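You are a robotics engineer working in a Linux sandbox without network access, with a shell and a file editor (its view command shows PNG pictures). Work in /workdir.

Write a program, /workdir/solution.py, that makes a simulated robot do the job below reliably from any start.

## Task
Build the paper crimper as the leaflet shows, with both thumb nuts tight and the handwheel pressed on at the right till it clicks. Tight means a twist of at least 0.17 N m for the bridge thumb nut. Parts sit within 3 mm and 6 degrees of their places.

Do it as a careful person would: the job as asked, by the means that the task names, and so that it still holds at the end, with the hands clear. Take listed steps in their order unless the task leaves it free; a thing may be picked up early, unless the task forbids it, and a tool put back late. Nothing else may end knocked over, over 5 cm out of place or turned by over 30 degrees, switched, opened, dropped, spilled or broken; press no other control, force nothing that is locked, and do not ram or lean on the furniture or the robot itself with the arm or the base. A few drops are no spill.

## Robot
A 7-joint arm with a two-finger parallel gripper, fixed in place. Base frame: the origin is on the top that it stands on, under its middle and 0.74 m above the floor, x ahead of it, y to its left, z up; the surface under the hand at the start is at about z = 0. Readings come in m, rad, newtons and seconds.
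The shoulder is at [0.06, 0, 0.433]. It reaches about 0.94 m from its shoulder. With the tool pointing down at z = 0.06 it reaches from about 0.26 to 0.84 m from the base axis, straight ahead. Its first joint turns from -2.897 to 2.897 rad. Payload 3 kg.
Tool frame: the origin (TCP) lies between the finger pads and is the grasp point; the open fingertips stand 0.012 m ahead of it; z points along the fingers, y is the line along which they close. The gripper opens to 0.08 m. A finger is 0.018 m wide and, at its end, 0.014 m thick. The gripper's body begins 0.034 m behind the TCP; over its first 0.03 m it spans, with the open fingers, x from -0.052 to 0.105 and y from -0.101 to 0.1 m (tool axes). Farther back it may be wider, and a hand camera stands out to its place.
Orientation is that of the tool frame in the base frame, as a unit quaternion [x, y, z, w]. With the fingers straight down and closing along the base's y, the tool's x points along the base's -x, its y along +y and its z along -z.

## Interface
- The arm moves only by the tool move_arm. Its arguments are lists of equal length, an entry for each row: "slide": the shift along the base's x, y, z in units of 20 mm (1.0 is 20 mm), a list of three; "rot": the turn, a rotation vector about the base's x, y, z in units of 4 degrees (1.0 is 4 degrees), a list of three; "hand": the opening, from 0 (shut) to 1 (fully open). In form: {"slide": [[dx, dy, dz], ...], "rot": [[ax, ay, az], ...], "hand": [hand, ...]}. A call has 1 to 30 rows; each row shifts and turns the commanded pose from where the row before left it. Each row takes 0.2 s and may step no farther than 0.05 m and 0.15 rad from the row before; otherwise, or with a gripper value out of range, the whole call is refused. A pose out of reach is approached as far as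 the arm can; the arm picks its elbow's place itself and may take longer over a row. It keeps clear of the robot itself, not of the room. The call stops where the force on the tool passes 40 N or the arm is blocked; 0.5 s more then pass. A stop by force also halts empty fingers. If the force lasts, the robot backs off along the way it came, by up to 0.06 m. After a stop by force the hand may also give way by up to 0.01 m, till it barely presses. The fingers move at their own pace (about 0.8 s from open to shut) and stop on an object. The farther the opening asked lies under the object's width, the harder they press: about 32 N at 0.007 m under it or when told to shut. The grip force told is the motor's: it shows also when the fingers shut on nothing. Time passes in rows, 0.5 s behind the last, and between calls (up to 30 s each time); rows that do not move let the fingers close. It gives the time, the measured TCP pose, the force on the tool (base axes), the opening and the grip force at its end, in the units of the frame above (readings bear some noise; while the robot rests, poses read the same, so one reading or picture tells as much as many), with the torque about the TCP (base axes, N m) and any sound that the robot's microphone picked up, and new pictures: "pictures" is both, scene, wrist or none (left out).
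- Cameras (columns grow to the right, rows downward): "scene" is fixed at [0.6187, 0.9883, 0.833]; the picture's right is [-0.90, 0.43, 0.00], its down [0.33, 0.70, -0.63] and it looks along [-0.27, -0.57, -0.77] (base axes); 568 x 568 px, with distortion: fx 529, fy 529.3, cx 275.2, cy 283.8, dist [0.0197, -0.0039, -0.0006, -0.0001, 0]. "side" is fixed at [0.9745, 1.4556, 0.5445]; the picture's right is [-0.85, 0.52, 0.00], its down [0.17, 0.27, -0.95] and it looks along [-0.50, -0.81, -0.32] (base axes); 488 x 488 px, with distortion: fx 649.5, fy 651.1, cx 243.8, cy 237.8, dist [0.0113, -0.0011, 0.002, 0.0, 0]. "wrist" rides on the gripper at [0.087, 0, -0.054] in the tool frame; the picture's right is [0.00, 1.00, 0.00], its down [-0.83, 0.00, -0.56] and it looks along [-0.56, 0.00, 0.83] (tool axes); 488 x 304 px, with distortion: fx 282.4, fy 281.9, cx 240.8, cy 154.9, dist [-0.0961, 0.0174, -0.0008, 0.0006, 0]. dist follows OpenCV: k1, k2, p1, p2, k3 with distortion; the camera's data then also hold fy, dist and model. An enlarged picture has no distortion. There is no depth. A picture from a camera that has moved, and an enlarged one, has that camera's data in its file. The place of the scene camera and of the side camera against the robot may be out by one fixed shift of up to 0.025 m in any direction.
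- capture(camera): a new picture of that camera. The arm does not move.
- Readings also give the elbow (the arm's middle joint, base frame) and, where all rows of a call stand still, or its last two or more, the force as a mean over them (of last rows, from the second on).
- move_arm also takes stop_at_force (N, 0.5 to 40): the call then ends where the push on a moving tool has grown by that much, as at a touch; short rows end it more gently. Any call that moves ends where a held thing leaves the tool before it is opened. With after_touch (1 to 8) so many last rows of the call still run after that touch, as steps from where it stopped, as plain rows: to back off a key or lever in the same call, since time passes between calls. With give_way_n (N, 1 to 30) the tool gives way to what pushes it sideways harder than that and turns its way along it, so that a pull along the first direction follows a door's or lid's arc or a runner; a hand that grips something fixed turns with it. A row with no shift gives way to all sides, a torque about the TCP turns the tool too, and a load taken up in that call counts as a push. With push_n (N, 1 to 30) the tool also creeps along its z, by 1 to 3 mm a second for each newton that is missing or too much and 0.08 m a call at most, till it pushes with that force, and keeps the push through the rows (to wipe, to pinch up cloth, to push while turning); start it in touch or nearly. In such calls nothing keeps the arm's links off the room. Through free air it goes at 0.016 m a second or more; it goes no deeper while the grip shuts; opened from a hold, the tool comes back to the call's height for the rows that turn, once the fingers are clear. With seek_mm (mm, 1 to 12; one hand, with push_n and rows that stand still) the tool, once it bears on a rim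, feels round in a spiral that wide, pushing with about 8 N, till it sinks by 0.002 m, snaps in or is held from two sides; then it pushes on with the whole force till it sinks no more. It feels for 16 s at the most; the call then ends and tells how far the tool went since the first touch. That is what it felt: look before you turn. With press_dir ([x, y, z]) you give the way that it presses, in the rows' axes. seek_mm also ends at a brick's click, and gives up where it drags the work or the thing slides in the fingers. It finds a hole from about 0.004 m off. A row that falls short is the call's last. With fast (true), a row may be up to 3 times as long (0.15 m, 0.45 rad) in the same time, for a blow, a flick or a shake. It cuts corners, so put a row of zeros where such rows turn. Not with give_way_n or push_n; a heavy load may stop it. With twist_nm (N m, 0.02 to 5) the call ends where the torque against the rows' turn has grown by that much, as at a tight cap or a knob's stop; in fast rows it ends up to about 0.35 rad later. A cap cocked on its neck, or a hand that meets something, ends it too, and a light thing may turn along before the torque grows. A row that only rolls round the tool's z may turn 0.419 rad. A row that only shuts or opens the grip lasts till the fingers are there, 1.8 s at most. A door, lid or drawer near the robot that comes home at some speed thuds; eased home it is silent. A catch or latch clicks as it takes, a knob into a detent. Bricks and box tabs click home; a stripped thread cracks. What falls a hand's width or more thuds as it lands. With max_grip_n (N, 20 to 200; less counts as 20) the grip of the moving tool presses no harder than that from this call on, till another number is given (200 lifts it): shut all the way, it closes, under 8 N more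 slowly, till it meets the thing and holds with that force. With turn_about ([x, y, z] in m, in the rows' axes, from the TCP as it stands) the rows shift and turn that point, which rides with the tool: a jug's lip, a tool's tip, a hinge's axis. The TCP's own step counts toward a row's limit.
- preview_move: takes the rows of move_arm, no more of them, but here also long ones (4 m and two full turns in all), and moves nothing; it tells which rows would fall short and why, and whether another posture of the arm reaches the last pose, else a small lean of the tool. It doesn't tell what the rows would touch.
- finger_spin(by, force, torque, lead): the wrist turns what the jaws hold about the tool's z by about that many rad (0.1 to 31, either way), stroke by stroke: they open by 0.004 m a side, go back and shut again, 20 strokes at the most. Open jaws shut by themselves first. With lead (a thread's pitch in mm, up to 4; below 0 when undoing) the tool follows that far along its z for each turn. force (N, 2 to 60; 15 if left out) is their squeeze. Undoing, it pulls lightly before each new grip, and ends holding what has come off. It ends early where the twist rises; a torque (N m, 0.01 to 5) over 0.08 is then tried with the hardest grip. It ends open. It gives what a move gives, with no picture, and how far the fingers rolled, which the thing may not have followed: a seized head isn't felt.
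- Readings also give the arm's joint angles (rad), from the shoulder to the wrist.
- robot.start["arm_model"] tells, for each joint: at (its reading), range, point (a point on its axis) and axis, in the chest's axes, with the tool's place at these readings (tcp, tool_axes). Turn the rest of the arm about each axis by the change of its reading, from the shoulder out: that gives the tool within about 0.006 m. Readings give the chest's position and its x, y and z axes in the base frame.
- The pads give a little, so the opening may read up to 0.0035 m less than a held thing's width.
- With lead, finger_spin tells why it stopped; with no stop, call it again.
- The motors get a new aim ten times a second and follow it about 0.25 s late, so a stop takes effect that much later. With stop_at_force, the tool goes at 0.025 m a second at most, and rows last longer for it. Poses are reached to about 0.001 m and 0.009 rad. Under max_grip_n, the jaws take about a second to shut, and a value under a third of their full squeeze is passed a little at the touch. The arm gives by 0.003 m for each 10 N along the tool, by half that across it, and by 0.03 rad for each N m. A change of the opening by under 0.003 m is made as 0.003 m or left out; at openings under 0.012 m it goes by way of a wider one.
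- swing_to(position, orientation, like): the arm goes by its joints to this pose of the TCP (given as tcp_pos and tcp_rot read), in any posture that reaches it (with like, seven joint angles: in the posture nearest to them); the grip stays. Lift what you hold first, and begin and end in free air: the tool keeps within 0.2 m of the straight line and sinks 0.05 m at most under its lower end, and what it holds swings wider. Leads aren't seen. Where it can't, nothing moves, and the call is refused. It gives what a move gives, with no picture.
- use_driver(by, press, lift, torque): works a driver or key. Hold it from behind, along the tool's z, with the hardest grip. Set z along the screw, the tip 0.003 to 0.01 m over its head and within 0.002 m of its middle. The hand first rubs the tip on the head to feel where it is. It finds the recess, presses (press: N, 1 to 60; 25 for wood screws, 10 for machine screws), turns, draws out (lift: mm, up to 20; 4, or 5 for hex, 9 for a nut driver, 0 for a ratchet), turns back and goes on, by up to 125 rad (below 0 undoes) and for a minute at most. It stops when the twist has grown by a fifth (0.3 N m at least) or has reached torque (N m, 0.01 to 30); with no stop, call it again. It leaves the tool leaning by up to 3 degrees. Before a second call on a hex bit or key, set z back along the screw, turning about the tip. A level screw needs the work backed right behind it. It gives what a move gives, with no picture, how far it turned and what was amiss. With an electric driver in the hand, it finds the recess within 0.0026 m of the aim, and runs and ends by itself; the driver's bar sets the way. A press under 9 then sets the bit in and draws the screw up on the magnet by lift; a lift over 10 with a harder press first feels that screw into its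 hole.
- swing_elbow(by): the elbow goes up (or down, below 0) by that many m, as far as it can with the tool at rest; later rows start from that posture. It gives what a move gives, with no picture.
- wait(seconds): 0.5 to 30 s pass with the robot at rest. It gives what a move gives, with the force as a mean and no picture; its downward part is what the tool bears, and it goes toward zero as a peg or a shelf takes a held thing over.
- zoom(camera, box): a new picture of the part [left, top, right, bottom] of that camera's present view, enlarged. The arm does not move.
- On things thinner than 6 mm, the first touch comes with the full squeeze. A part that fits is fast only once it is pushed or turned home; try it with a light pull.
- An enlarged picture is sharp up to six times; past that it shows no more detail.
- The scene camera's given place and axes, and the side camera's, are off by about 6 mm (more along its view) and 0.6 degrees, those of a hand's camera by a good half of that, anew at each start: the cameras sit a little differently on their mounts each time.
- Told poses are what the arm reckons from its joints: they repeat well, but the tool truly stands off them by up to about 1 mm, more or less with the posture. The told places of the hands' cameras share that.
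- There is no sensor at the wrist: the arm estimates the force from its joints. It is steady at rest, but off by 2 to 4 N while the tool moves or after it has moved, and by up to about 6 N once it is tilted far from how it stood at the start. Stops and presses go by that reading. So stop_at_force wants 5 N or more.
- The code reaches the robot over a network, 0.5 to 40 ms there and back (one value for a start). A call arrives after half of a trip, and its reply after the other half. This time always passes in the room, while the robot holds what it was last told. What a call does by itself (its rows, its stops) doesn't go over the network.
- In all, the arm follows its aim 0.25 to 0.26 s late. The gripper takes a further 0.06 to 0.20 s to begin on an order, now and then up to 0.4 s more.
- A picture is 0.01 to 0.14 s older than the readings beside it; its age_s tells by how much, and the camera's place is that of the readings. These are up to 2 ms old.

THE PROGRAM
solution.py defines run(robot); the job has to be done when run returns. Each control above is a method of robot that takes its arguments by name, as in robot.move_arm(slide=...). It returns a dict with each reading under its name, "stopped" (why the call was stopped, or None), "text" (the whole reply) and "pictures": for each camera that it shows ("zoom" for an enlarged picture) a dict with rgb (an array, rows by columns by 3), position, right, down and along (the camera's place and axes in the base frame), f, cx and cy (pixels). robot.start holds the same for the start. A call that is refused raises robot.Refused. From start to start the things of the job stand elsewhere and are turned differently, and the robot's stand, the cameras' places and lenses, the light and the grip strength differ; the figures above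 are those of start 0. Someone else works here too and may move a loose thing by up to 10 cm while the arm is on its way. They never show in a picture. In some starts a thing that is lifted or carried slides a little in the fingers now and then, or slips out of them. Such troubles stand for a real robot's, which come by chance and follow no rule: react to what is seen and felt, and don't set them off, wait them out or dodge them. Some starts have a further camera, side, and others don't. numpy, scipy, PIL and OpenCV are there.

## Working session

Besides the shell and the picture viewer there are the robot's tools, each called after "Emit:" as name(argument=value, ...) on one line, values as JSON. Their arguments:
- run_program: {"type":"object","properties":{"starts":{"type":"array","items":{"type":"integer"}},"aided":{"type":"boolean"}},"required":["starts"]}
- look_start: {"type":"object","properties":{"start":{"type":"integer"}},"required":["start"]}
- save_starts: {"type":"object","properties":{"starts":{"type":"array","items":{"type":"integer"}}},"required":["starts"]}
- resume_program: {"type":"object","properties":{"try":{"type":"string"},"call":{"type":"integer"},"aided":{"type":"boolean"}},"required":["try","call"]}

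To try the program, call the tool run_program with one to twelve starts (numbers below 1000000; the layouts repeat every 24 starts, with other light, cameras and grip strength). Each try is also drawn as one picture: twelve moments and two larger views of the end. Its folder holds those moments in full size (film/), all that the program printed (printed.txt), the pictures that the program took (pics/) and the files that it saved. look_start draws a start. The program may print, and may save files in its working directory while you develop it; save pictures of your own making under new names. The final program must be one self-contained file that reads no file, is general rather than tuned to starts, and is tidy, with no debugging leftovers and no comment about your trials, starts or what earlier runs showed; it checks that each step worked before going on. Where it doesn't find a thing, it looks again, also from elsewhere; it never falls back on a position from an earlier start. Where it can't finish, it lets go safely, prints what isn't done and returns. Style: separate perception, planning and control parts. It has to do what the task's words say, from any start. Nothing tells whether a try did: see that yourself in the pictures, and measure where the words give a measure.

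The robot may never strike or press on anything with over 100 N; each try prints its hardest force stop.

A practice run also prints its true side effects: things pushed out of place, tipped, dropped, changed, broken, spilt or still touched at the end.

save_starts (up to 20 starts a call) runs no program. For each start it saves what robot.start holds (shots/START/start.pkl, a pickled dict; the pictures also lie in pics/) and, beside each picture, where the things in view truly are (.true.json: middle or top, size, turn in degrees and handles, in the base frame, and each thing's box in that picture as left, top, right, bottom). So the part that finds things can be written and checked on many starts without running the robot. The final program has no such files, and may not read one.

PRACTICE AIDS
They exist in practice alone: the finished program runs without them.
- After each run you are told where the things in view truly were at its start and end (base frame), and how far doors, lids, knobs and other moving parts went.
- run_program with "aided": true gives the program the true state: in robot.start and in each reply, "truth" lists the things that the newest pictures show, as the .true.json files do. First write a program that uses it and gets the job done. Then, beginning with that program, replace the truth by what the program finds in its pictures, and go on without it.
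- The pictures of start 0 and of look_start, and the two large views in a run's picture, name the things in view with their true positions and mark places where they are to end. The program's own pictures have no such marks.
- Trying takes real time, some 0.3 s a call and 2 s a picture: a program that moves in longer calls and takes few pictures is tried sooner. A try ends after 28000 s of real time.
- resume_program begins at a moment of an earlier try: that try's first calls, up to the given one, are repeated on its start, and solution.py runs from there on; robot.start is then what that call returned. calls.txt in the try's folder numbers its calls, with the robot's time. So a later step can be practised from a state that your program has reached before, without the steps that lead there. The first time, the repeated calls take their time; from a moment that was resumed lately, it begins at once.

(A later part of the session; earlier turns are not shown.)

```bash
cd /workdir; cat src/e_world.py src/g_control.py
```

```text
# ================================================================================================
# Perception: the cameras, and what is known of the bench
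# ================================================================================================

class Eyes:
    """The cameras, with what has been learnt of their mounts and colours."""

    def __init__(self, robot, tool):
        self.robot = robot
        self.lenses = robot.start["pictures"]
        self.corrections = {name: np.eye(4) for name in self.lenses}
        self.mat_colours = {}
        self.told_mount = inverse(tool) @ camera_pose(self.lenses["wrist"])

    @property
    def mount(self):
        """The wrist camera in the tool frame."""
        return self.told_mount @ self.corrections["wrist"]

    def whole(self, name):
        picture = self.robot.capture(camera=name)["pictures"][name]
        if name not in self.mat_colours:
            mask = blue_mask(picture["rgb"])
            if mask.sum() < 3000:
                raise Setback(f"the {name} camera doesn't see the mat")
            self.mat_colours[name] = np.median(logarithm(picture["rgb"])[mask], axis=0)
        return View.of(picture, self.corrections[name], self.mat_colours[name])

    def enlarged(self, name, corner, far_corner):
        size = np.array(self.lenses[name]["rgb"].shape[1::-1])
        half = np.clip((far_corner - corner) / 2, size / 12, size / 2)
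        middle = np.clip((corner + far_corner) / 2, half, size - half)
        box = [int(value) for value in (*(middle - half), *(middle + half))]
        picture = self.robot.zoom(camera=name, box=box)["pictures"]["zoom"]
        return View.of(picture, self.corrections[name], self.mat_colours[name])

    def close_up(self, tool, points, margin):
        """The wrist camera's picture of these points and a margin (in m) around them."""
        lens = self.lenses["wrist"]
        whole = View(lens["rgb"], tool @ self.mount, lens["f"], (lens["cx"], lens["cy"]), None)
        pixels, depths = whole.project(points)
        margins = margin * whole.focal / np.maximum(depths, 0.05)[:, None]
        return self.enlarged("wrist", *np.clip([(pixels - margins).min(0), (pixels + margins).max(0)],
                                               0, whole.size))

    def mosaic(self, name, whole, points):
        """A fixed camera's picture, sharpened by enlarged tiles wherever it shows the points."""
        side = 0.4 * whole.size[0]
        pixels = whole.project(points)[0]
        pixels = pixels[whole.shows(pixels, 0)]
        tiles = []
        while len(pixels) > 0.01 * len(points) and len(tiles) < 8:
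            starts = np.linspace(0, whole.size[0] - side, 13)
            corners = grid(starts, starts)
            inside = (np.abs(pixels - corners[:, None] - side / 2) < side / 2 - 3).all(2)
            best = (inside @ (1 / np.maximum(inside.sum(0), 1))).argmax()
            tiles.append(self.enlarged(name, corners[best], corners[best] + side))
            pixels = pixels[~inside[best]]
        return whole.sharpened(tiles) if tiles else whole


@dataclass(eq=False)
class Thing:
    kind: Kind
    pose: np.ndarray
    quality: float = 1.0      # how sure it is that the thing is there
    doubt: float = 0.0        # how far its place may be off

    @property
    def middle(self):
        return carry(self.pose, self.kind.shape.middle)

    @property
    def corners(self):
        return carry(self.pose, self.kind.shape.corners)

    def overlaps(self, other):
        mine, theirs = (thing.kind.boxes.placed(thing.pose) for thing in (self, other))
        return min(mine.distances(other.middle).min(), theirs.distances(self.middle).min()) < 2 * MM


class World:
    """Where the things on the bench are, as far as the cameras have shown it."""

    def __init__(self):
        self.mat = self.leaflet = self.frame = None
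        self.done = 0                 # how many of the steps are done
        self.loose = []
        self.ruled_out = []           # what a close look showed not to be there
        self.stray = None             # the place from which a part has gone, till it is looked for
        self.bare = np.zeros((0, 3))  # places on the mat, with the radius that is free around them

    def things(self, apart_from=None):
        return [thing for thing in (self.frame, *self.loose) if thing not in (None, apart_from)]

    def blockers(self, apart_from=None):
        """What can hide things from a camera."""
        fixed = [(PLINTH_BODY, np.eye(4)), (RAIL_BODY, self.mat), (LEAFLET_BODY, self.leaflet)]
        return ([(body, placing) for body, placing in fixed if placing is not None]
                + [(thing.kind.shape, thing.pose) for thing in self.things(apart_from)])

    def obstacles(self, apart_from=None):
        """What the hand has to keep clear of, beside the mat and the table."""
        boxes = PLINTH_BOXES + (RAIL_BOXES.grown(2 * MM) + SURROUNDINGS).placed(self.mat)
        if self.leaflet is not None:
            boxes += LEAFLET_BOXES.grown(12 * MM).placed(self.leaflet)
        for thing in self.things(apart_from):
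            boxes += thing.kind.boxes.grown(thing.doubt).placed(thing.pose)
        return boxes

    @contextmanager
    def without(self, things):
        """Leaves these loose things out for a while, to plan as if they were gone."""
        loose, self.loose = self.loose, [thing for thing in self.loose if thing not in things]
        try:
            yield
        finally:
            self.loose = loose

    def neighbours(self, thing, radius):
        """The other loose things near a thing, the nearest first."""
        distances = {other: np.linalg.norm(other.middle - thing.middle) for other in self.loose}
        return [other for other in sorted(self.loose, key=distances.get)
                if other is not thing and distances[other] < radius]

    def steps_left(self, kind):
        return [step for step in STEPS[self.done:] if step.kind is kind]

    def leads(self, kind):
        """Where things of this kind seem to be, the likeliest first."""
        return sorted((thing for thing in self.loose if thing.kind is kind),
                      key=lambda thing: -thing.quality)

    def rule_out(self, thing):
        self.loose.remove(thing)
        self.ruled_out.append(thing)
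        self.stray = thing.middle

    def note_step_done(self):
        self.done += 1
        self.frame.kind = assembly(self.done)
        self.loose = [thing for thing in self.loose if self.steps_left(thing.kind)]

    def off_mat(self, place):
        return (np.abs(carry(inverse(self.mat), place)[:2]) - MAT_HALF).max()

    def floors(self, thing):
        """The heights on which a thing may rest where it is."""
        if self.frame.kind.boxes.placed(self.frame.pose).distances(thing.middle * (1, 1, 0.01)).min() < 0.01:
            return [MAT_TOP, MAT_TOP + FRAME_FLOOR]
        outside = self.off_mat(thing.middle)
        on_mat = sorted({MAT_TOP, MAT_TOP + thing.kind.stand})
        return [0.0] * int(outside > -0.012) + on_mat * int(outside < 0.012)

    def likelihood(self, kind, placing):
        """Parts are mostly on the mat, and mostly upright."""
        return ((1 - 0.3 * ramp(self.off_mat(placing[:3, 3]), 0.03, 0.12))
                * (1 - 0.15 * (kind.tilt(placing) > 25)))

    def read_bench(self, view):
        """Finds the mat and the leaflet in a fixed camera's picture."""
        mat = find_mat(view)
        if mat is None:
            raise Setback("the mat isn't seen")
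        self.leaflet = find_leaflet(view, mat)
        flipped = self.leaflet is not None and carry(inverse(mat), self.leaflet[:3, 3])[1] < 0
        self.mat = mat @ HALF_TURN if flipped else mat

    def read_frame(self, view, spots, doubt):
        """Searches a picture for the frame, and tells whether it is there."""
        kind = assembly(self.done)
        fits = [found for found in search(view, kind, spots, places=2) if found.support > 0.4]
        if fits:
            self.frame = Thing(kind, fits[0].pose, doubt=doubt)
        return bool(fits)

    def read_parts(self, view, kind, spots, floor=MAT_TOP):
        """Searches a picture for loose parts of a kind."""
        wanted = len(self.steps_left(kind))
        fits = search(view, kind, spots, self.blockers(), wanted + 2, floor)
        leads = [Thing(kind, found.pose, found.quality * self.likelihood(kind, found.pose), 3 * MM)
                 for found in fits]
        for lead in sorted(leads, key=lambda thing: -thing.quality):
            known = self.things() + [thing for thing in self.ruled_out if thing.kind is kind]
            enough = 0.3 if len(self.leads(kind)) < wanted else 0.7
            if lead.quality > enough and not any(map(lead.overlaps, known)):
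                self.loose.append(lead)

    def read_all_parts(self, view):
        """Searches a fixed camera's picture anew for all the parts that are still wanted."""
        self.loose, self.stray = [], None
        for kind in filter(self.steps_left, PART_KINDS):
            self.read_parts(view, kind, spots_on(self.mat, 0.1, search_step(kind)))

    def read_bare_places(self, view):
        cell = 4 * MM
        local = grid(spread(MAT_HALF[0] + cell, cell), spread(MAT_HALF[1] + cell, cell), [MAT_TOP])
        points = carry(self.mat, local)
        blue = view.read(view.colours["blue"], view.project(points)[0]) > 0.3
        blue = blue.astype(np.uint8).reshape(len(np.unique(local[:, 0])), -1)
        room = cv2.distanceTransform(cv2.medianBlur(blue, 3), cv2.DIST_L2, 5).ravel() * cell
        self.bare = np.column_stack([points[:, :2], room])[room > 0.02][::3]


# ================================================================================================
# Control: the arm
# ================================================================================================

class Arm:
    """Moves the arm and keeps its latest readings."""

    def __init__(self, robot):
        self.robot = robot
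        self.asked = FULL_OPENING
        self.read(robot.start)

    def read(self, reply):
        self.tool = pose(reply["tcp_pos"], Rotation.from_quat(reply["tcp_rot"]).as_rotvec())
        self.joints = np.array(reply["joint angles"])
        self.opening, self.squeeze = reply["gripper_width"], reply["grasp_force"]
        self.force = np.array(reply["ft_force"])
        self.stopped, self.heard = reply["stopped"], str(reply.get("heard", ""))

    def rows(self, steps):
        return {"slide": (steps[:, :3] / 0.02).tolist(),
                "rot": (steps[:, 3:] / np.radians(4)).tolist(),
                "hand": [self.asked / FULL_OPENING] * len(steps)}

    def steps_through(self, poses):
        poses = np.array([self.tool, *poses])
        return difference(poses[:-1], poses[1:])

    def move(self, steps, **options):
        """Makes these steps, a row for each. Tells whether nothing stopped it."""
        try:
            self.read(self.robot.move_arm(**self.rows(steps), pictures="none", **options))
        except self.robot.Refused as refusal:
            raise Setback(f"a move was refused: {refusal}") from refusal
        return not self.stopped

    def can_reach(self, *poses):
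        return "fall short" not in self.robot.preview_move(**self.rows(self.steps_through(poses)))["text"]

    def swing(self, tool, joints):
        """Goes by the joints to this pose and posture. Tells whether the robot agreed to."""
        orientation = Rotation.from_matrix(tool[:3, :3]).as_quat()
        try:
            self.read(self.robot.swing_to(position=tool[:3, 3].tolist(), like=joints.tolist(),
                                          orientation=orientation.tolist()))
        except self.robot.Refused:
            return False
        return True

    def follow(self, poses, **options):
        """Goes through these poses, a row for each. Tells whether nothing stopped it."""
        while poses:
            count = int(np.ceil(len(poses) / np.ceil(len(poses) / 27)))
            rows = (between(self.tool, poses[0], 0.049, 0.149) + poses[1:count])[:30]
            if not self.move(self.steps_through(rows), **options):
                return False
            poses = poses[count:]
        return True

    def glide(self, *stations, step=0.012, **options):
        """Goes straight through these poses."""
        legs = zip((self.tool, *stations), stations)
        return self.follow([tool for leg in legs for tool in between(*leg, step, 0.06)], **options)

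    def settle(self, goal):
        """Takes out what is left between the tool and a pose that it has come to."""
        distance, angle = apart(self.tool, goal)
        there = distance < 0.25 * MM and angle < 0.3
        return there or self.follow(between(self.tool, goal, 0.01, 0.05) + [goal])

    def roll(self, angle, pace, **options):
        """Turns the tool about its own z, by pace (rad) in a row."""
        count = int(np.ceil(abs(angle) / pace))
        step = np.concatenate([np.zeros(3), self.tool[:3, 2] * angle / max(count, 1)])
        return not count or self.move(np.tile(step, (count, 1)), **options)

    def grip(self, opening):
        self.asked = min(opening, FULL_OPENING)
        for _ in range(3):
            before = self.opening
            self.move(np.zeros((2, 6)))
            there = abs(self.opening - self.asked) < 1.5 * MM or not opening and self.squeeze > 20
            if there or abs(self.opening - before) < 0.5 * MM:
                break


class Pilot:
    """Takes the hand, and what it holds, along the planner's routes."""

    def __init__(self, arm, world, planner):
        self.arm, self.world, self.planner = arm, world, planner
        self.held = None          # the thing in the jaws, with its pose in the tool frame
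        self.width = None         # how wide that thing is between the jaws

    def boxes(self):
        hand = hand_boxes(max(self.arm.opening, self.arm.asked))
        return hand if self.held is None else hand + self.held.kind.boxes.placed(self.held.pose)

    def check(self, arrived=True):
        """After a move: is the held part still there, and was the way free?"""
        if self.held is not None and self.arm.opening < self.width - 6 * MM:
            name, self.held = self.held.kind.name, None
            self.world.stray = self.arm.tool[:3, 3]
            raise Setback(f"the {name} has left the jaws")
        if not arrived:
            self.world.stray = self.arm.tool[:3, 3]
            self.planner.least_height = min(max(self.planner.least_height, self.arm.tool[2, 3]) + 0.06, 0.35)
            raise Setback(f"the arm was stopped: {self.arm.stopped}")

    def try_travel(self, goal):
        """Goes to this pose if there is a clear way, and tells whether there was."""
        route = self.planner.route(self.arm.joints, goal, self.boxes())
        if route is None:
            return False
        self.check(self.arm.follow(route.rise))
        for tool, joints in route.swings:
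            if not self.arm.swing(tool, joints):
                return False
            self.check(not self.arm.stopped)
        self.check(self.arm.follow(route.fall + route.fall[-1:]))
        return apart(self.arm.tool, goal)[0] < 5 * MM

    def travel(self, *goals):
        """Goes to the first of these poses that it can get to."""
        if not any(map(self.try_travel, goals[:10])):
            raise Setback("there is no clear way")

    def retreat(self):
        """Draws the empty hand back along its fingers."""
        self.check(self.arm.glide(self.arm.tool @ pose((0, 0, -STAND_OFF))))
```

```bash
cd /workdir; cat src/f_planning.py
```

```text
# ================================================================================================
# Planning: reach, clearance, grips and routes
# ================================================================================================

STAND_OFF = 0.06          # from here the hand takes its last look at a part, and closes in
LIFT = 0.025
STROKE = 4.2              # rad by which the wrist turns a nut between two grips


class Kinematics:
    """The arm's joints, from the model that the robot tells."""

    def __init__(self, start):
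        model, chest = start["arm_model"], pose(start["chest position"])
        self.readings = np.array(model["at"])
        self.points, self.axes = carry(chest, np.array(model["point"])), unit(np.array(model["axis"]))
        self.tool = chest @ from_axes(model["tcp"], *model["tool_axes"])
        self.low, self.high = (np.array(model["range"]) + (0.07, -0.07)).T
        self.low[3] = 0.51        # the elbow stays bent

    def forward(self, joints):
        """For each row of joint angles: the tool's pose, and the places and axes of the joints."""
        link = np.tile(np.eye(4), (len(joints), 1, 1))
        points, axes = [], []
        for angles, point, axis in zip((joints - self.readings).T, self.points, self.axes):
            points.append(link[:, :3, :3] @ point + link[:, :3, 3])
            axes.append(link[:, :3, :3] @ axis)
            link[:, :3, :3] = link[:, :3, :3] @ Rotation.from_rotvec(np.outer(angles, axis)).as_matrix()
            link[:, :3, 3] = points[-1] - link[:, :3, :3] @ point
        return link @ self.tool, np.stack(points, 1), np.stack(axes, 1)

    def skeleton(self, joints):
        """For each posture, points that run along the inside of the elbow and the forearm."""
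        _, points, axes = self.forward(joints)
        elbow, wrist = points[:, 3], points[:, 5]
        behind = [start + axis * ((elbow - start) * axis).sum(1, keepdims=True)
                  for start, axis in ((points[:, 1], axes[:, 2]), (wrist, axes[:, 4]))]
        beside = [elbow + side * 0.05 * axes[:, 3] for side in SIDES]
        return np.stack([behind[0], *beside, *np.linspace(behind[1], wrist, 5)], axis=1)

    def outward(self, places):
        """The level vector from the first joint's axis to each place."""
        return (places - self.points[0]) * (1, 1, 0)

    def solve(self, tools, seeds=None, rounds=32):
        """Joint angles for the tool poses, and how much each strains the arm: inf out of reach."""
        joints = np.zeros((len(tools), 7)) + ([0, 0.5, 0, 1.9, 0, 0.8, 0] if seeds is None else seeds)
        if seeds is None:
            joints[:, 0] = np.radians(heading(self.outward(tools[:, :3, 3]).T))
            roll = joints[:, 0] - np.radians(heading(tools[:, :3, 1].T) - 90)
            lowest = (self.low[6] + self.high[6]) / 2 - np.pi
            joints[:, 6] = (roll - lowest) % (2 * np.pi) + lowest
        joints = np.clip(joints, self.low, self.high)
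        scale = np.repeat([1, 0.3], 3)
        for remaining in range(rounds, 0, -1):
            reached, points, axes = self.forward(joints)
            errors = difference(reached, tools) * scale
            rates = np.concatenate([np.cross(axes, reached[:, None, :3, 3] - points), axes], 2) * scale
            relief = -0.2 * joints * (0, 0, 1, 0, 1, 0, 0) * (remaining > 10)
            steps = damped_steps(rates, errors, relief)
            free = ~((joints <= self.low) & (steps < 0) | (joints >= self.high) & (steps > 0))
            steps = damped_steps(rates * free[..., None], errors, relief * free)
            steps /= np.maximum(np.abs(steps).max(1, keepdims=True) / 0.4, 1)
            joints = np.clip(joints + steps, self.low, self.high)
        slack = np.minimum(joints - self.low, self.high - joints)
        strain = 1.5 * (ramp(slack, 0.4, 0) ** 2).sum(1) + 0.5 * (joints[:, [2, 4]] ** 2).sum(1)
        return joints, np.where(np.linalg.norm(errors, axis=1) < 0.5 * MM, strain, np.inf)


def damped_steps(rates, errors, relief):
    """The joint steps nearest to relief that undo the errors."""
    errors = errors - np.einsum("nji,nj->ni", rates, relief)
    normal = np.swapaxes(rates, 1, 2) @ rates + 1e-4 * np.eye(6)
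    return (rates @ np.linalg.solve(normal, errors[..., None]))[..., 0] + relief


@dataclass
class Grips:
    """Ways to hold a thing: tool poses in its own frame. A family shares one orientation."""
    tools: np.ndarray
    widths: np.ndarray
    costs: np.ndarray
    families: np.ndarray

    def __getitem__(self, chosen):
        return Grips(self.tools[chosen], self.widths[chosen], self.costs[chosen], self.families[chosen])

    def __len__(self):
        return len(self.costs)

    @staticmethod
    def only(in_hand, width):
        return Grips(inverse(in_hand)[None], np.array([width]), np.zeros(1), np.zeros(1, int))

    def best_of_families(self, costs):
        order = np.argsort(costs)
        order = order[np.isfinite(costs[order])]
        return order[np.sort(np.unique(self.families[order], return_index=True)[1])]


@cache
def grips_of(kind):
    """All grips that put enough of the pads on a kind's faces."""
    waist = np.array(kind.waist) * MM
    offsets = grid(spread(20 * MM, 5 * MM), [0], np.arange(0, -28 * MM, -MM))
    steps = spread(0.05, MM)
    parts = []
    for axis, width in kind.widths.items():
        closing = np.eye(3)[axis]
        face = grid(steps, steps) @ [np.cross(closing, UP), UP]
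        girth = np.zeros(3) if kind.spindle is None else np.cross(kind.spindle, closing)
        face = waist + face[np.abs(face @ girth) < 1e-6]
        face = face[kind.shape.within(face + closing * (width / 2 - 0.6) * MM).any(1)]
        for side, pitch in itertools.product(SIDES, range(0, 360, 10)):
            base = from_axes(waist, np.cross(UP, side * closing), side * closing, -UP) @ turned(AXIS_Y, pitch)
            touching = True
            for rim in (face + 4 * MM * girth, face - 4 * MM * girth):
                x, _, z = np.moveaxis(carry(inverse(base), rim) - offsets[:, None], 2, 0)
                touching = touching & (np.abs(x) < PAD_HALF) & (z > -8 * MM) & (z < FINGERTIP - MM / 2)
            tools = np.array([base @ pose(offset) for offset in offsets])
            parts.append((tools, np.full(len(tools), width * MM), touching.sum(1), np.full(len(tools), len(parts))))
    tools, widths, contacts, families = map(np.concatenate, zip(*parts))
    shares = contacts / np.array([contacts[widths == width].max() for width in widths[::len(offsets)]]).repeat(len(offsets))
    offsets = np.tile(offsets, (len(parts), 1))
    costs = 1.5 * (1 - shares + np.abs(offsets[:, 0]) / min(kind.shape.radius, 0.04)) - 15 * offsets[:, 2]
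    grips = Grips(tools, widths, costs, families)[shares > 0.25]
    return grips[PALM_BOXES.gap(grips.tools, kind.boxes, 3 * MM) > 2 * MM]


def spins(kind, placing, span):
    """The poses of a round thing that differ by a turn about its axis alone."""
    if kind.spindle is None:
        return [placing]
    return [placing @ turned(kind.spindle, angle) for angle in range(0, span, 15)]


@cache
def landings(kind, tipping):
    """Poses in which a kind may be let go on the mat, each with the pose in which it settles.

    Without tipping it is let go upright; with it, also in other rests and tilted out of them."""
    rests = [twin for up in kind.rests[:None if tipping else 1]
             for twin in kind.alike(lying(kind, up, 0, MAT_TOP))]
    if tipping and kind.spindle is not None:
        rests += [rest @ turned(kind.spindle, 180) for rest in rests]
    pairs = [(rest, rest) for rest in rests]
    centre = kind.shape.filling.mean(0)
    for rest, axis, degrees in itertools.product(rests * tipping, kind.widths, (-40, -20, -10, 10, 20, 40)):
        turn = rest[:3, axis] * np.radians(degrees)
        ups = [about_middle(kind, rest, share * turn)[2, :3] for share in np.linspace(0, 1.25, 6)]
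        if abs(turn[2]) < 0.01 and (np.diff([kind.depth(up) + centre @ up for up in ups]) > 0).all():
            release = about_middle(kind, rest, turn)
            release[2, 3] = MAT_TOP + kind.depth(release[2, :3])
            pairs.append((release, rest))
    return pairs


@dataclass
class Pick:
    tool: np.ndarray
    width: float
    in_hand: np.ndarray       # the thing in the tool frame
    cost: float

    @property
    def stand_off(self):
        return self.tool @ pose((0, 0, -STAND_OFF))

    @property
    def lifted(self):
        return shifted(self.tool, UP * LIFT)


@dataclass
class Route:
    rise: list                # tool poses, straight up
    swings: list              # tool poses and their postures, to go to by the joints
    fall: list                # tool poses, straight down


class Planner:
    def __init__(self, start, world):
        self.kinematics, self.world = Kinematics(start), world
        self.least_height = 0.0       # for crossing the bench; raised once the arm has met something
        self.failures = []            # tool poses at which a pick has failed

    # -- Routes ----------------------------------------------------------------------------------

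    def clearance(self, tools, boxes, obstacles, enough):
        """The gap between what the arm carries and the obstacles or the mat, for each pose."""
        return np.minimum(boxes.gap(tools, obstacles, enough), boxes.lowest(tools) - MAT_TOP)

    def ladder(self, tool, joints):
        """Poses and postures that rise from these, away from the near or far end of the reach."""
        rises = np.arange(15) * 0.03
        outward = self.kinematics.outward(tool[:3, 3])
        radius = np.linalg.norm(outward)
        shifts = np.clip(np.clip(radius, 0.33, 0.68) - radius, -0.4 * rises, 0.8 * rises)
        rungs = np.array([shifted(tool, rise * UP + shift * unit(outward)) for rise, shift in zip(rises, shifts)])
        postures, strain = self.kinematics.solve(rungs, joints, 10)
        count = 1 + np.isfinite(strain[1:]).cumprod().sum()
        return rungs[:count], postures[:count]

    def swings(self, start, end):
        """Postures that divide a straight line of the joints so that no part of it bulges much."""
        for count in range(1, 6):
            postures = np.linspace(start, end, 8 * count + 1)
            places = self.kinematics.forward(postures)[0][:, :3, 3]
            pieces = [places[first:first + 9] for first in range(0, 8 * count, 8)]
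            if all(np.linalg.norm(piece - np.linspace(piece[0], piece[-1], 9), axis=1).max() < 0.12
                   and piece[:, 2].min() > piece[[0, -1], 2].min() - 0.03 for piece in pieces):
                break
        return postures[8::8]

    def route(self, joints, goal, boxes):
        """The lowest clear way from this posture to a tool pose, or None."""
        goal_joints, strain = self.kinematics.solve(goal[None])
        if not np.isfinite(strain[0]):
            return None
        start = self.kinematics.forward(joints[None])[0][0]
        ladders = self.ladder(start, joints), self.ladder(goal, goal_joints[0])
        obstacles = self.world.obstacles()
        at_ends = self.clearance(np.array([start, goal]), boxes, obstacles, 0.03) - 2 * MM
        elbow_room = min(0.07, obstacles.distances(self.kinematics.skeleton(joints[None])).min() - 0.01)
        lowest = max(min(start[2, 3], goal[2, 3]) - 0.01, self.least_height)
        for height in np.arange(lowest, 0.5, 0.03):
            (rise, up), (fall, down) = ([part[:np.searchsorted(ladder[0][:, 2, 3], height) + 1] for part in ladder]
                                        for ladder in ladders)
            across = np.linspace(up[-1], down[-1], int(np.abs(up[-1] - down[-1]).max() / 0.04) + 2)
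            postures = np.vstack([across, up, (up[1:] + up[:-1]) / 2, down, (down[1:] + down[:-1]) / 2])
            tools = self.kinematics.forward(postures)[0]
            from_ends = np.linalg.norm(tools[:, None, :3, 3] - [start[:3, 3], goal[:3, 3]], axis=2)
            needed = np.minimum((at_ends + 0.15 * from_ends).min(1), 0.025)
            needed[:len(across)] = np.maximum(needed[:len(across)], 0.012)
            if ((self.clearance(tools, boxes, obstacles, 0.03) >= needed).all()
                    and obstacles.distances(self.kinematics.skeleton(postures)).min() > elbow_room):
                swings = self.swings(up[-1], down[-1])
                ends = [*self.kinematics.forward(swings)[0][:-1], fall[-1]]
                return Route(list(rise[1:]), list(zip(ends, swings)), list(fall[-2::-1]))
        return None

    def parking(self, joints, eye):
        """Tool poses in which the arm hides little of the mat from a fixed camera, the best first."""
        tools = np.array([turned(UP, bearing) @ pose((radius, 0, height)) @ POINTING_DOWN
                          for bearing in range(-120, 121, 15) for radius in (0.42, 0.55) for height in (0.36, 0.48)])
        postures, strain = self.kinematics.solve(tools)
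        hands = (tools[:, None] @ PALM_BOXES.poses)[..., :3, 3]
        bulk = np.concatenate([self.kinematics.skeleton(postures), hands, tools[:, None, :3, 3]], axis=1)
        rays = unit(np.insert(spots_on(self.world.mat, 0.08, 0.04), 2, 0, axis=1) - eye)
        misses = np.linalg.norm(np.cross((bulk - eye)[:, :, None], rays), axis=-1).min(1)
        costs = strain + 20 * (misses < 0.11).mean(1) + 0.3 * np.abs(postures - joints)[:, :4].max(1)
        return [tools[index] for index in np.argsort(costs)]

    def viewpoints(self, joints, boxes, mount, thing, distance, pitches=(20, 0, 35)):
        """Tool poses from which the wrist camera sees a thing, the handiest first."""
        tools, costs = [], []
        for yaw, pitch, stretch in itertools.product(range(0, 360, 20), pitches, (1, 1.3, 1.7)):
            tool = turned(UP, yaw) @ POINTING_DOWN @ turned(AXIS_Y, pitch)
            aim = carry(tool @ mount, UP * distance * stretch)
            tools.append(shifted(tool, thing.middle - aim))
            costs.append(0.3 * pitches.index(pitch) + 1.5 * (stretch - 1))
        tools = np.array(tools)
        postures, strain = self.kinematics.solve(tools)
        gaps = self.clearance(tools, boxes, self.world.obstacles(), 0.04)
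        costs += strain + 0.3 * np.abs(postures - joints).max(1) + np.where(gaps < 0.025, np.inf, 0)
        filling, blockers = carry(thing.pose, thing.kind.shape.filling), self.world.blockers(thing)
        for index in np.flatnonzero(np.isfinite(costs)):
            costs[index] += 5 * (1 - unhidden(filling, (tools[index] @ mount)[:3, 3], blockers).mean())
        return [tools[index] for index in np.argsort(costs) if np.isfinite(costs[index])]

    # -- Grips -----------------------------------------------------------------------------------

    def handling(self, placings, grips, obstacles, least, roomy):
        """What it costs to hold a thing at each placing with each grip: inf where it can't be."""
        tools = np.array(placings)[:, None] @ grips.tools
        lean, roll = 1 + tools[..., 2, 2], tools[..., 2, 1] ** 2
        costs = np.where((lean < 0.6) & (roll < 0.52), 3 * lean + 5 * roll, np.inf)
        mat = MAT.boxes.grown(np.array([3, 3, 0]) * MM).placed(self.world.mat)
        for width in np.unique(grips.widths):
            hand = hand_boxes(width + PLAY)
            rows, columns = np.nonzero(np.isfinite(costs) & (grips.widths == width))
            held = tools[rows, columns]
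            above = np.minimum(hand.lowest(held), hand.gap(held, mat, 4 * MM))
            gaps = np.full(len(held), -1.0)
            gaps[above > 1.5 * MM] = hand.gap(held[above > 1.5 * MM], obstacles, roomy)
            costs[rows, columns] += np.where(gaps < least, np.inf, ramp(gaps, roomy, least)
                                             + 0.3 * ramp(above, 3.5 * MM, 1.5 * MM))
        rows, columns = np.nonzero(np.isfinite(costs))
        if len(rows):
            _, leaders, members = np.unique(grips.families[columns] * len(tools) + rows,
                                            return_index=True, return_inverse=True)
            seeds = self.kinematics.solve(tools[rows, columns][leaders])[0]
            costs[rows, columns] += self.kinematics.solve(tools[rows, columns], seeds[members], 7)[1]
        return costs

    def passable(self, stations, boxes, obstacles, least):
        """Whether the tool can go straight from each of these poses to the next."""
        tools = np.array([stations[0]] + [tool for start, end in zip(stations, stations[1:])
                                          for tool in between(start, end, 0.01)])
        first, strain = self.kinematics.solve(tools[:1])
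        return (np.isfinite(strain[0]) and boxes.gap(tools, obstacles, 0.01).min() >= least
                and np.isfinite(self.kinematics.solve(tools, first[0])[1]).all())

    def picks(self, thing, grips, onward):
        """Picks of a thing, the best first; onward gives what each grip costs after the pick."""
        placings = spins(thing.kind, straightened(thing.kind, thing.pose), 180)
        obstacles = self.world.obstacles(thing)
        costs = self.handling(placings, grips, obstacles, 1.5 * MM, 8 * MM) + grips.costs
        usable = np.isfinite(costs).any(0)
        if not usable.any():
            return
        grips, costs = grips[usable], costs[:, usable]
        costs = costs + onward(grips)
        tools = np.array(placings)[:, None] @ grips.tools
        for failure in self.failures:
            costs += 3 * (np.abs((tools - failure) * (1, 1, 1, 15)).max((2, 3)) < 0.45)
        options = [(costs[row, column], row, column) for row in range(len(placings))
                   for column in grips.best_of_families(costs[row])]
        for cost, row, column in sorted(options)[:25]:
            pick = Pick(placings[row] @ grips.tools[column], grips.widths[column],
                        inverse(grips.tools[column]), cost)
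            if self.passable([pick.stand_off, pick.tool, pick.lifted], hand_boxes(pick.width + PLAY),
                             obstacles, 0):
                yield pick

    def seat_costs(self, step, grips, least):
        """The ways in which a part can sit in its seat, and what each grip costs for each."""
        kind = step.kind
        seats = [spun for seat in kind.alike(step.seat) for spun in spins(kind, seat, 360)]
        placings = [self.world.frame.pose @ step.stations(seat)[-1] for seat in seats]
        costs = self.handling(placings, grips, self.world.obstacles(), least, 4 * MM)
        costs[:, np.abs(grips.tools[:, next(iter(kind.widths)), 1]) < 0.7] = np.inf
        if kind is NUT:           # it is turned about the tool's own axis
            nuts = inverse(grips.tools)
            costs[:, (np.abs(nuts[:, 2, 2]) < 0.996) | (np.abs(nuts[:, 0, 3]) > 4 * MM)] = np.inf
        if kind is WHEEL:         # with the camera over the bridge, the shaft is hidden from it
            costs += 1.5 * (grips.tools[:, 0, 0] < 0)
        return seats, costs

    def seating(self, step, in_hand, width, joints=None, least=-0.4 * MM):
        """The best way for a held part to sit in its seat, or None if the grip allows none."""
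        seats, costs = self.seat_costs(step, Grips.only(in_hand, width), least)
        frame, costs = self.world.frame.pose, costs[:, 0]
        if joints is not None:
            postures = self.kinematics.solve(frame @ np.array(seats) @ inverse(in_hand))[0]
            wound_up = (self.kinematics.low[6] + self.kinematics.high[6] - STROKE) / 2
            costs += (3 * np.abs(postures[:, 6] - wound_up) if step.kind is NUT
                      else 0.3 * np.abs(postures - joints).max(1))
        for index in np.argsort(costs)[:min(np.isfinite(costs).sum(), 4)]:
            way = [frame @ station @ inverse(in_hand) for station in step.stations(seats[index])]
            if self.passable(way, hand_boxes(width), self.world.obstacles(), least):
                return seats[index]
        return None

    def direct_picks(self, thing, step):
        """Picks with which the part goes straight into its seat."""
        def onward(grips):
            with self.world.without([thing]):
                return self.seat_costs(step, grips, 0.6 * MM)[1].min(0)

        for pick in self.picks(thing, grips_of(thing.kind), onward):
            with self.world.without([thing]):
                seat = self.seating(step, pick.in_hand, pick.width, least=0.5 * MM)
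            if seat is not None:
                yield pick

    # -- Putting a part down, to grip it anew ------------------------------------------------------

    def resting_places(self, kind, near, apart_from):
        """A few bare places on the mat, well within reach."""
        places = np.column_stack([self.world.bare[:, :2], np.full(len(self.world.bare), 0.02)])
        obstacles = self.world.obstacles(apart_from)
        radii = np.linalg.norm(self.kinematics.outward(places), axis=1)
        tall = Boxes(obstacles.poses, obstacles.halves + (0, 0, 0.04))
        costs = (3 * ramp(self.world.bare[:, 2], kind.shape.radius + 0.025, kind.shape.radius - 0.015)
                 + 3 * ramp(tall.distances(places).min(1), kind.shape.radius + 0.06, kind.shape.radius)
                 + 20 * np.maximum(np.abs(radii - 0.48) - 0.13, 0) + np.linalg.norm(places - near, axis=1))
        chosen = []
        for place in places[np.argsort(costs)]:
            if len(chosen) < 3 and all(np.linalg.norm(place - other) > 0.08 for other in chosen):
                chosen.append(place)
        return [place * (1, 1, 0) for place in chosen]

    def rest_costs(self, thing, grips, tipping):
        """Landings of a part on the mat (see landings), and what each grip costs for each."""
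        kind, pairs, extras = thing.kind, [], []
        places = self.resting_places(kind, thing.middle, thing)[:2 if tipping else 3]
        for rank, place in enumerate(places):
            for yaw, (release, rest) in itertools.product(range(0, 360, 45 if tipping else 30),
                                                          landings(kind, tipping)):
                pairs.append(pose(place) @ turned(UP, yaw) @ np.array([release, rest]))
                extras.append(0.4 * rank + kind.tilt(rest) / 20 + apart(release, rest)[1] / 20)
        if not pairs:
            raise Setback("no bare place is seen on the mat")
        pairs, obstacles = np.array(pairs), self.world.obstacles(thing)
        extras += np.where(kind.boxes.gap(pairs[:, 0], obstacles, 0.01) < 8 * MM, np.inf, 0)
        return pairs, self.handling(pairs[:, 0], grips, obstacles, 4 * MM, 0.02) + extras[:, None]

    def restings(self, thing, in_hand, width, tipping):
        """The best few landings of a held part."""
        pairs, costs = self.rest_costs(thing, Grips.only(in_hand, width), tipping)
        return pairs[np.argsort(costs[:, 0])[:min(np.isfinite(costs).sum(), 8)]]

    def resting(self, thing, in_hand, width, tipping):
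        """A landing after which a held part is more upright or can be gripped for its seat."""
        kind = thing.kind
        for release, rest in self.restings(thing, in_hand, width, tipping):
            with self.world.without([thing]):
                if (kind.tilt(rest) < kind.tilt(thing.pose) - 25
                        or any(self.direct_picks(Thing(kind, rest), self.world.steps_left(kind)[0]))):
                    return release, rest
        return None

    def staging_picks(self, thing):
        """Picks with which the part can be put down in a better place, or a better way up."""
        def onward(grips):
            costs = np.full(len(grips), np.inf)
            firsts = grips.best_of_families(grips.costs)
            costs[firsts] = self.rest_costs(thing, grips[firsts], tipping)[1].min(0)
            return costs

        for tipping in (False, True):
            for pick in itertools.islice(self.picks(thing, grips_of(thing.kind), onward), 6):
                if self.resting(thing, pick.in_hand, pick.width, tipping) is not None:
                    yield pick

    def hindrance(self, thing, step):
        """The loose neighbour that has to go before a thing can be gripped, or None."""
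        near = self.world.neighbours(thing, 0.2)
        for gone in [[other] for other in near] + [near] * (len(near) > 1):
            with self.world.without(gone):
                if any(self.direct_picks(thing, step)) or any(self.staging_picks(thing)):
                    return gone[0]
        return None
```

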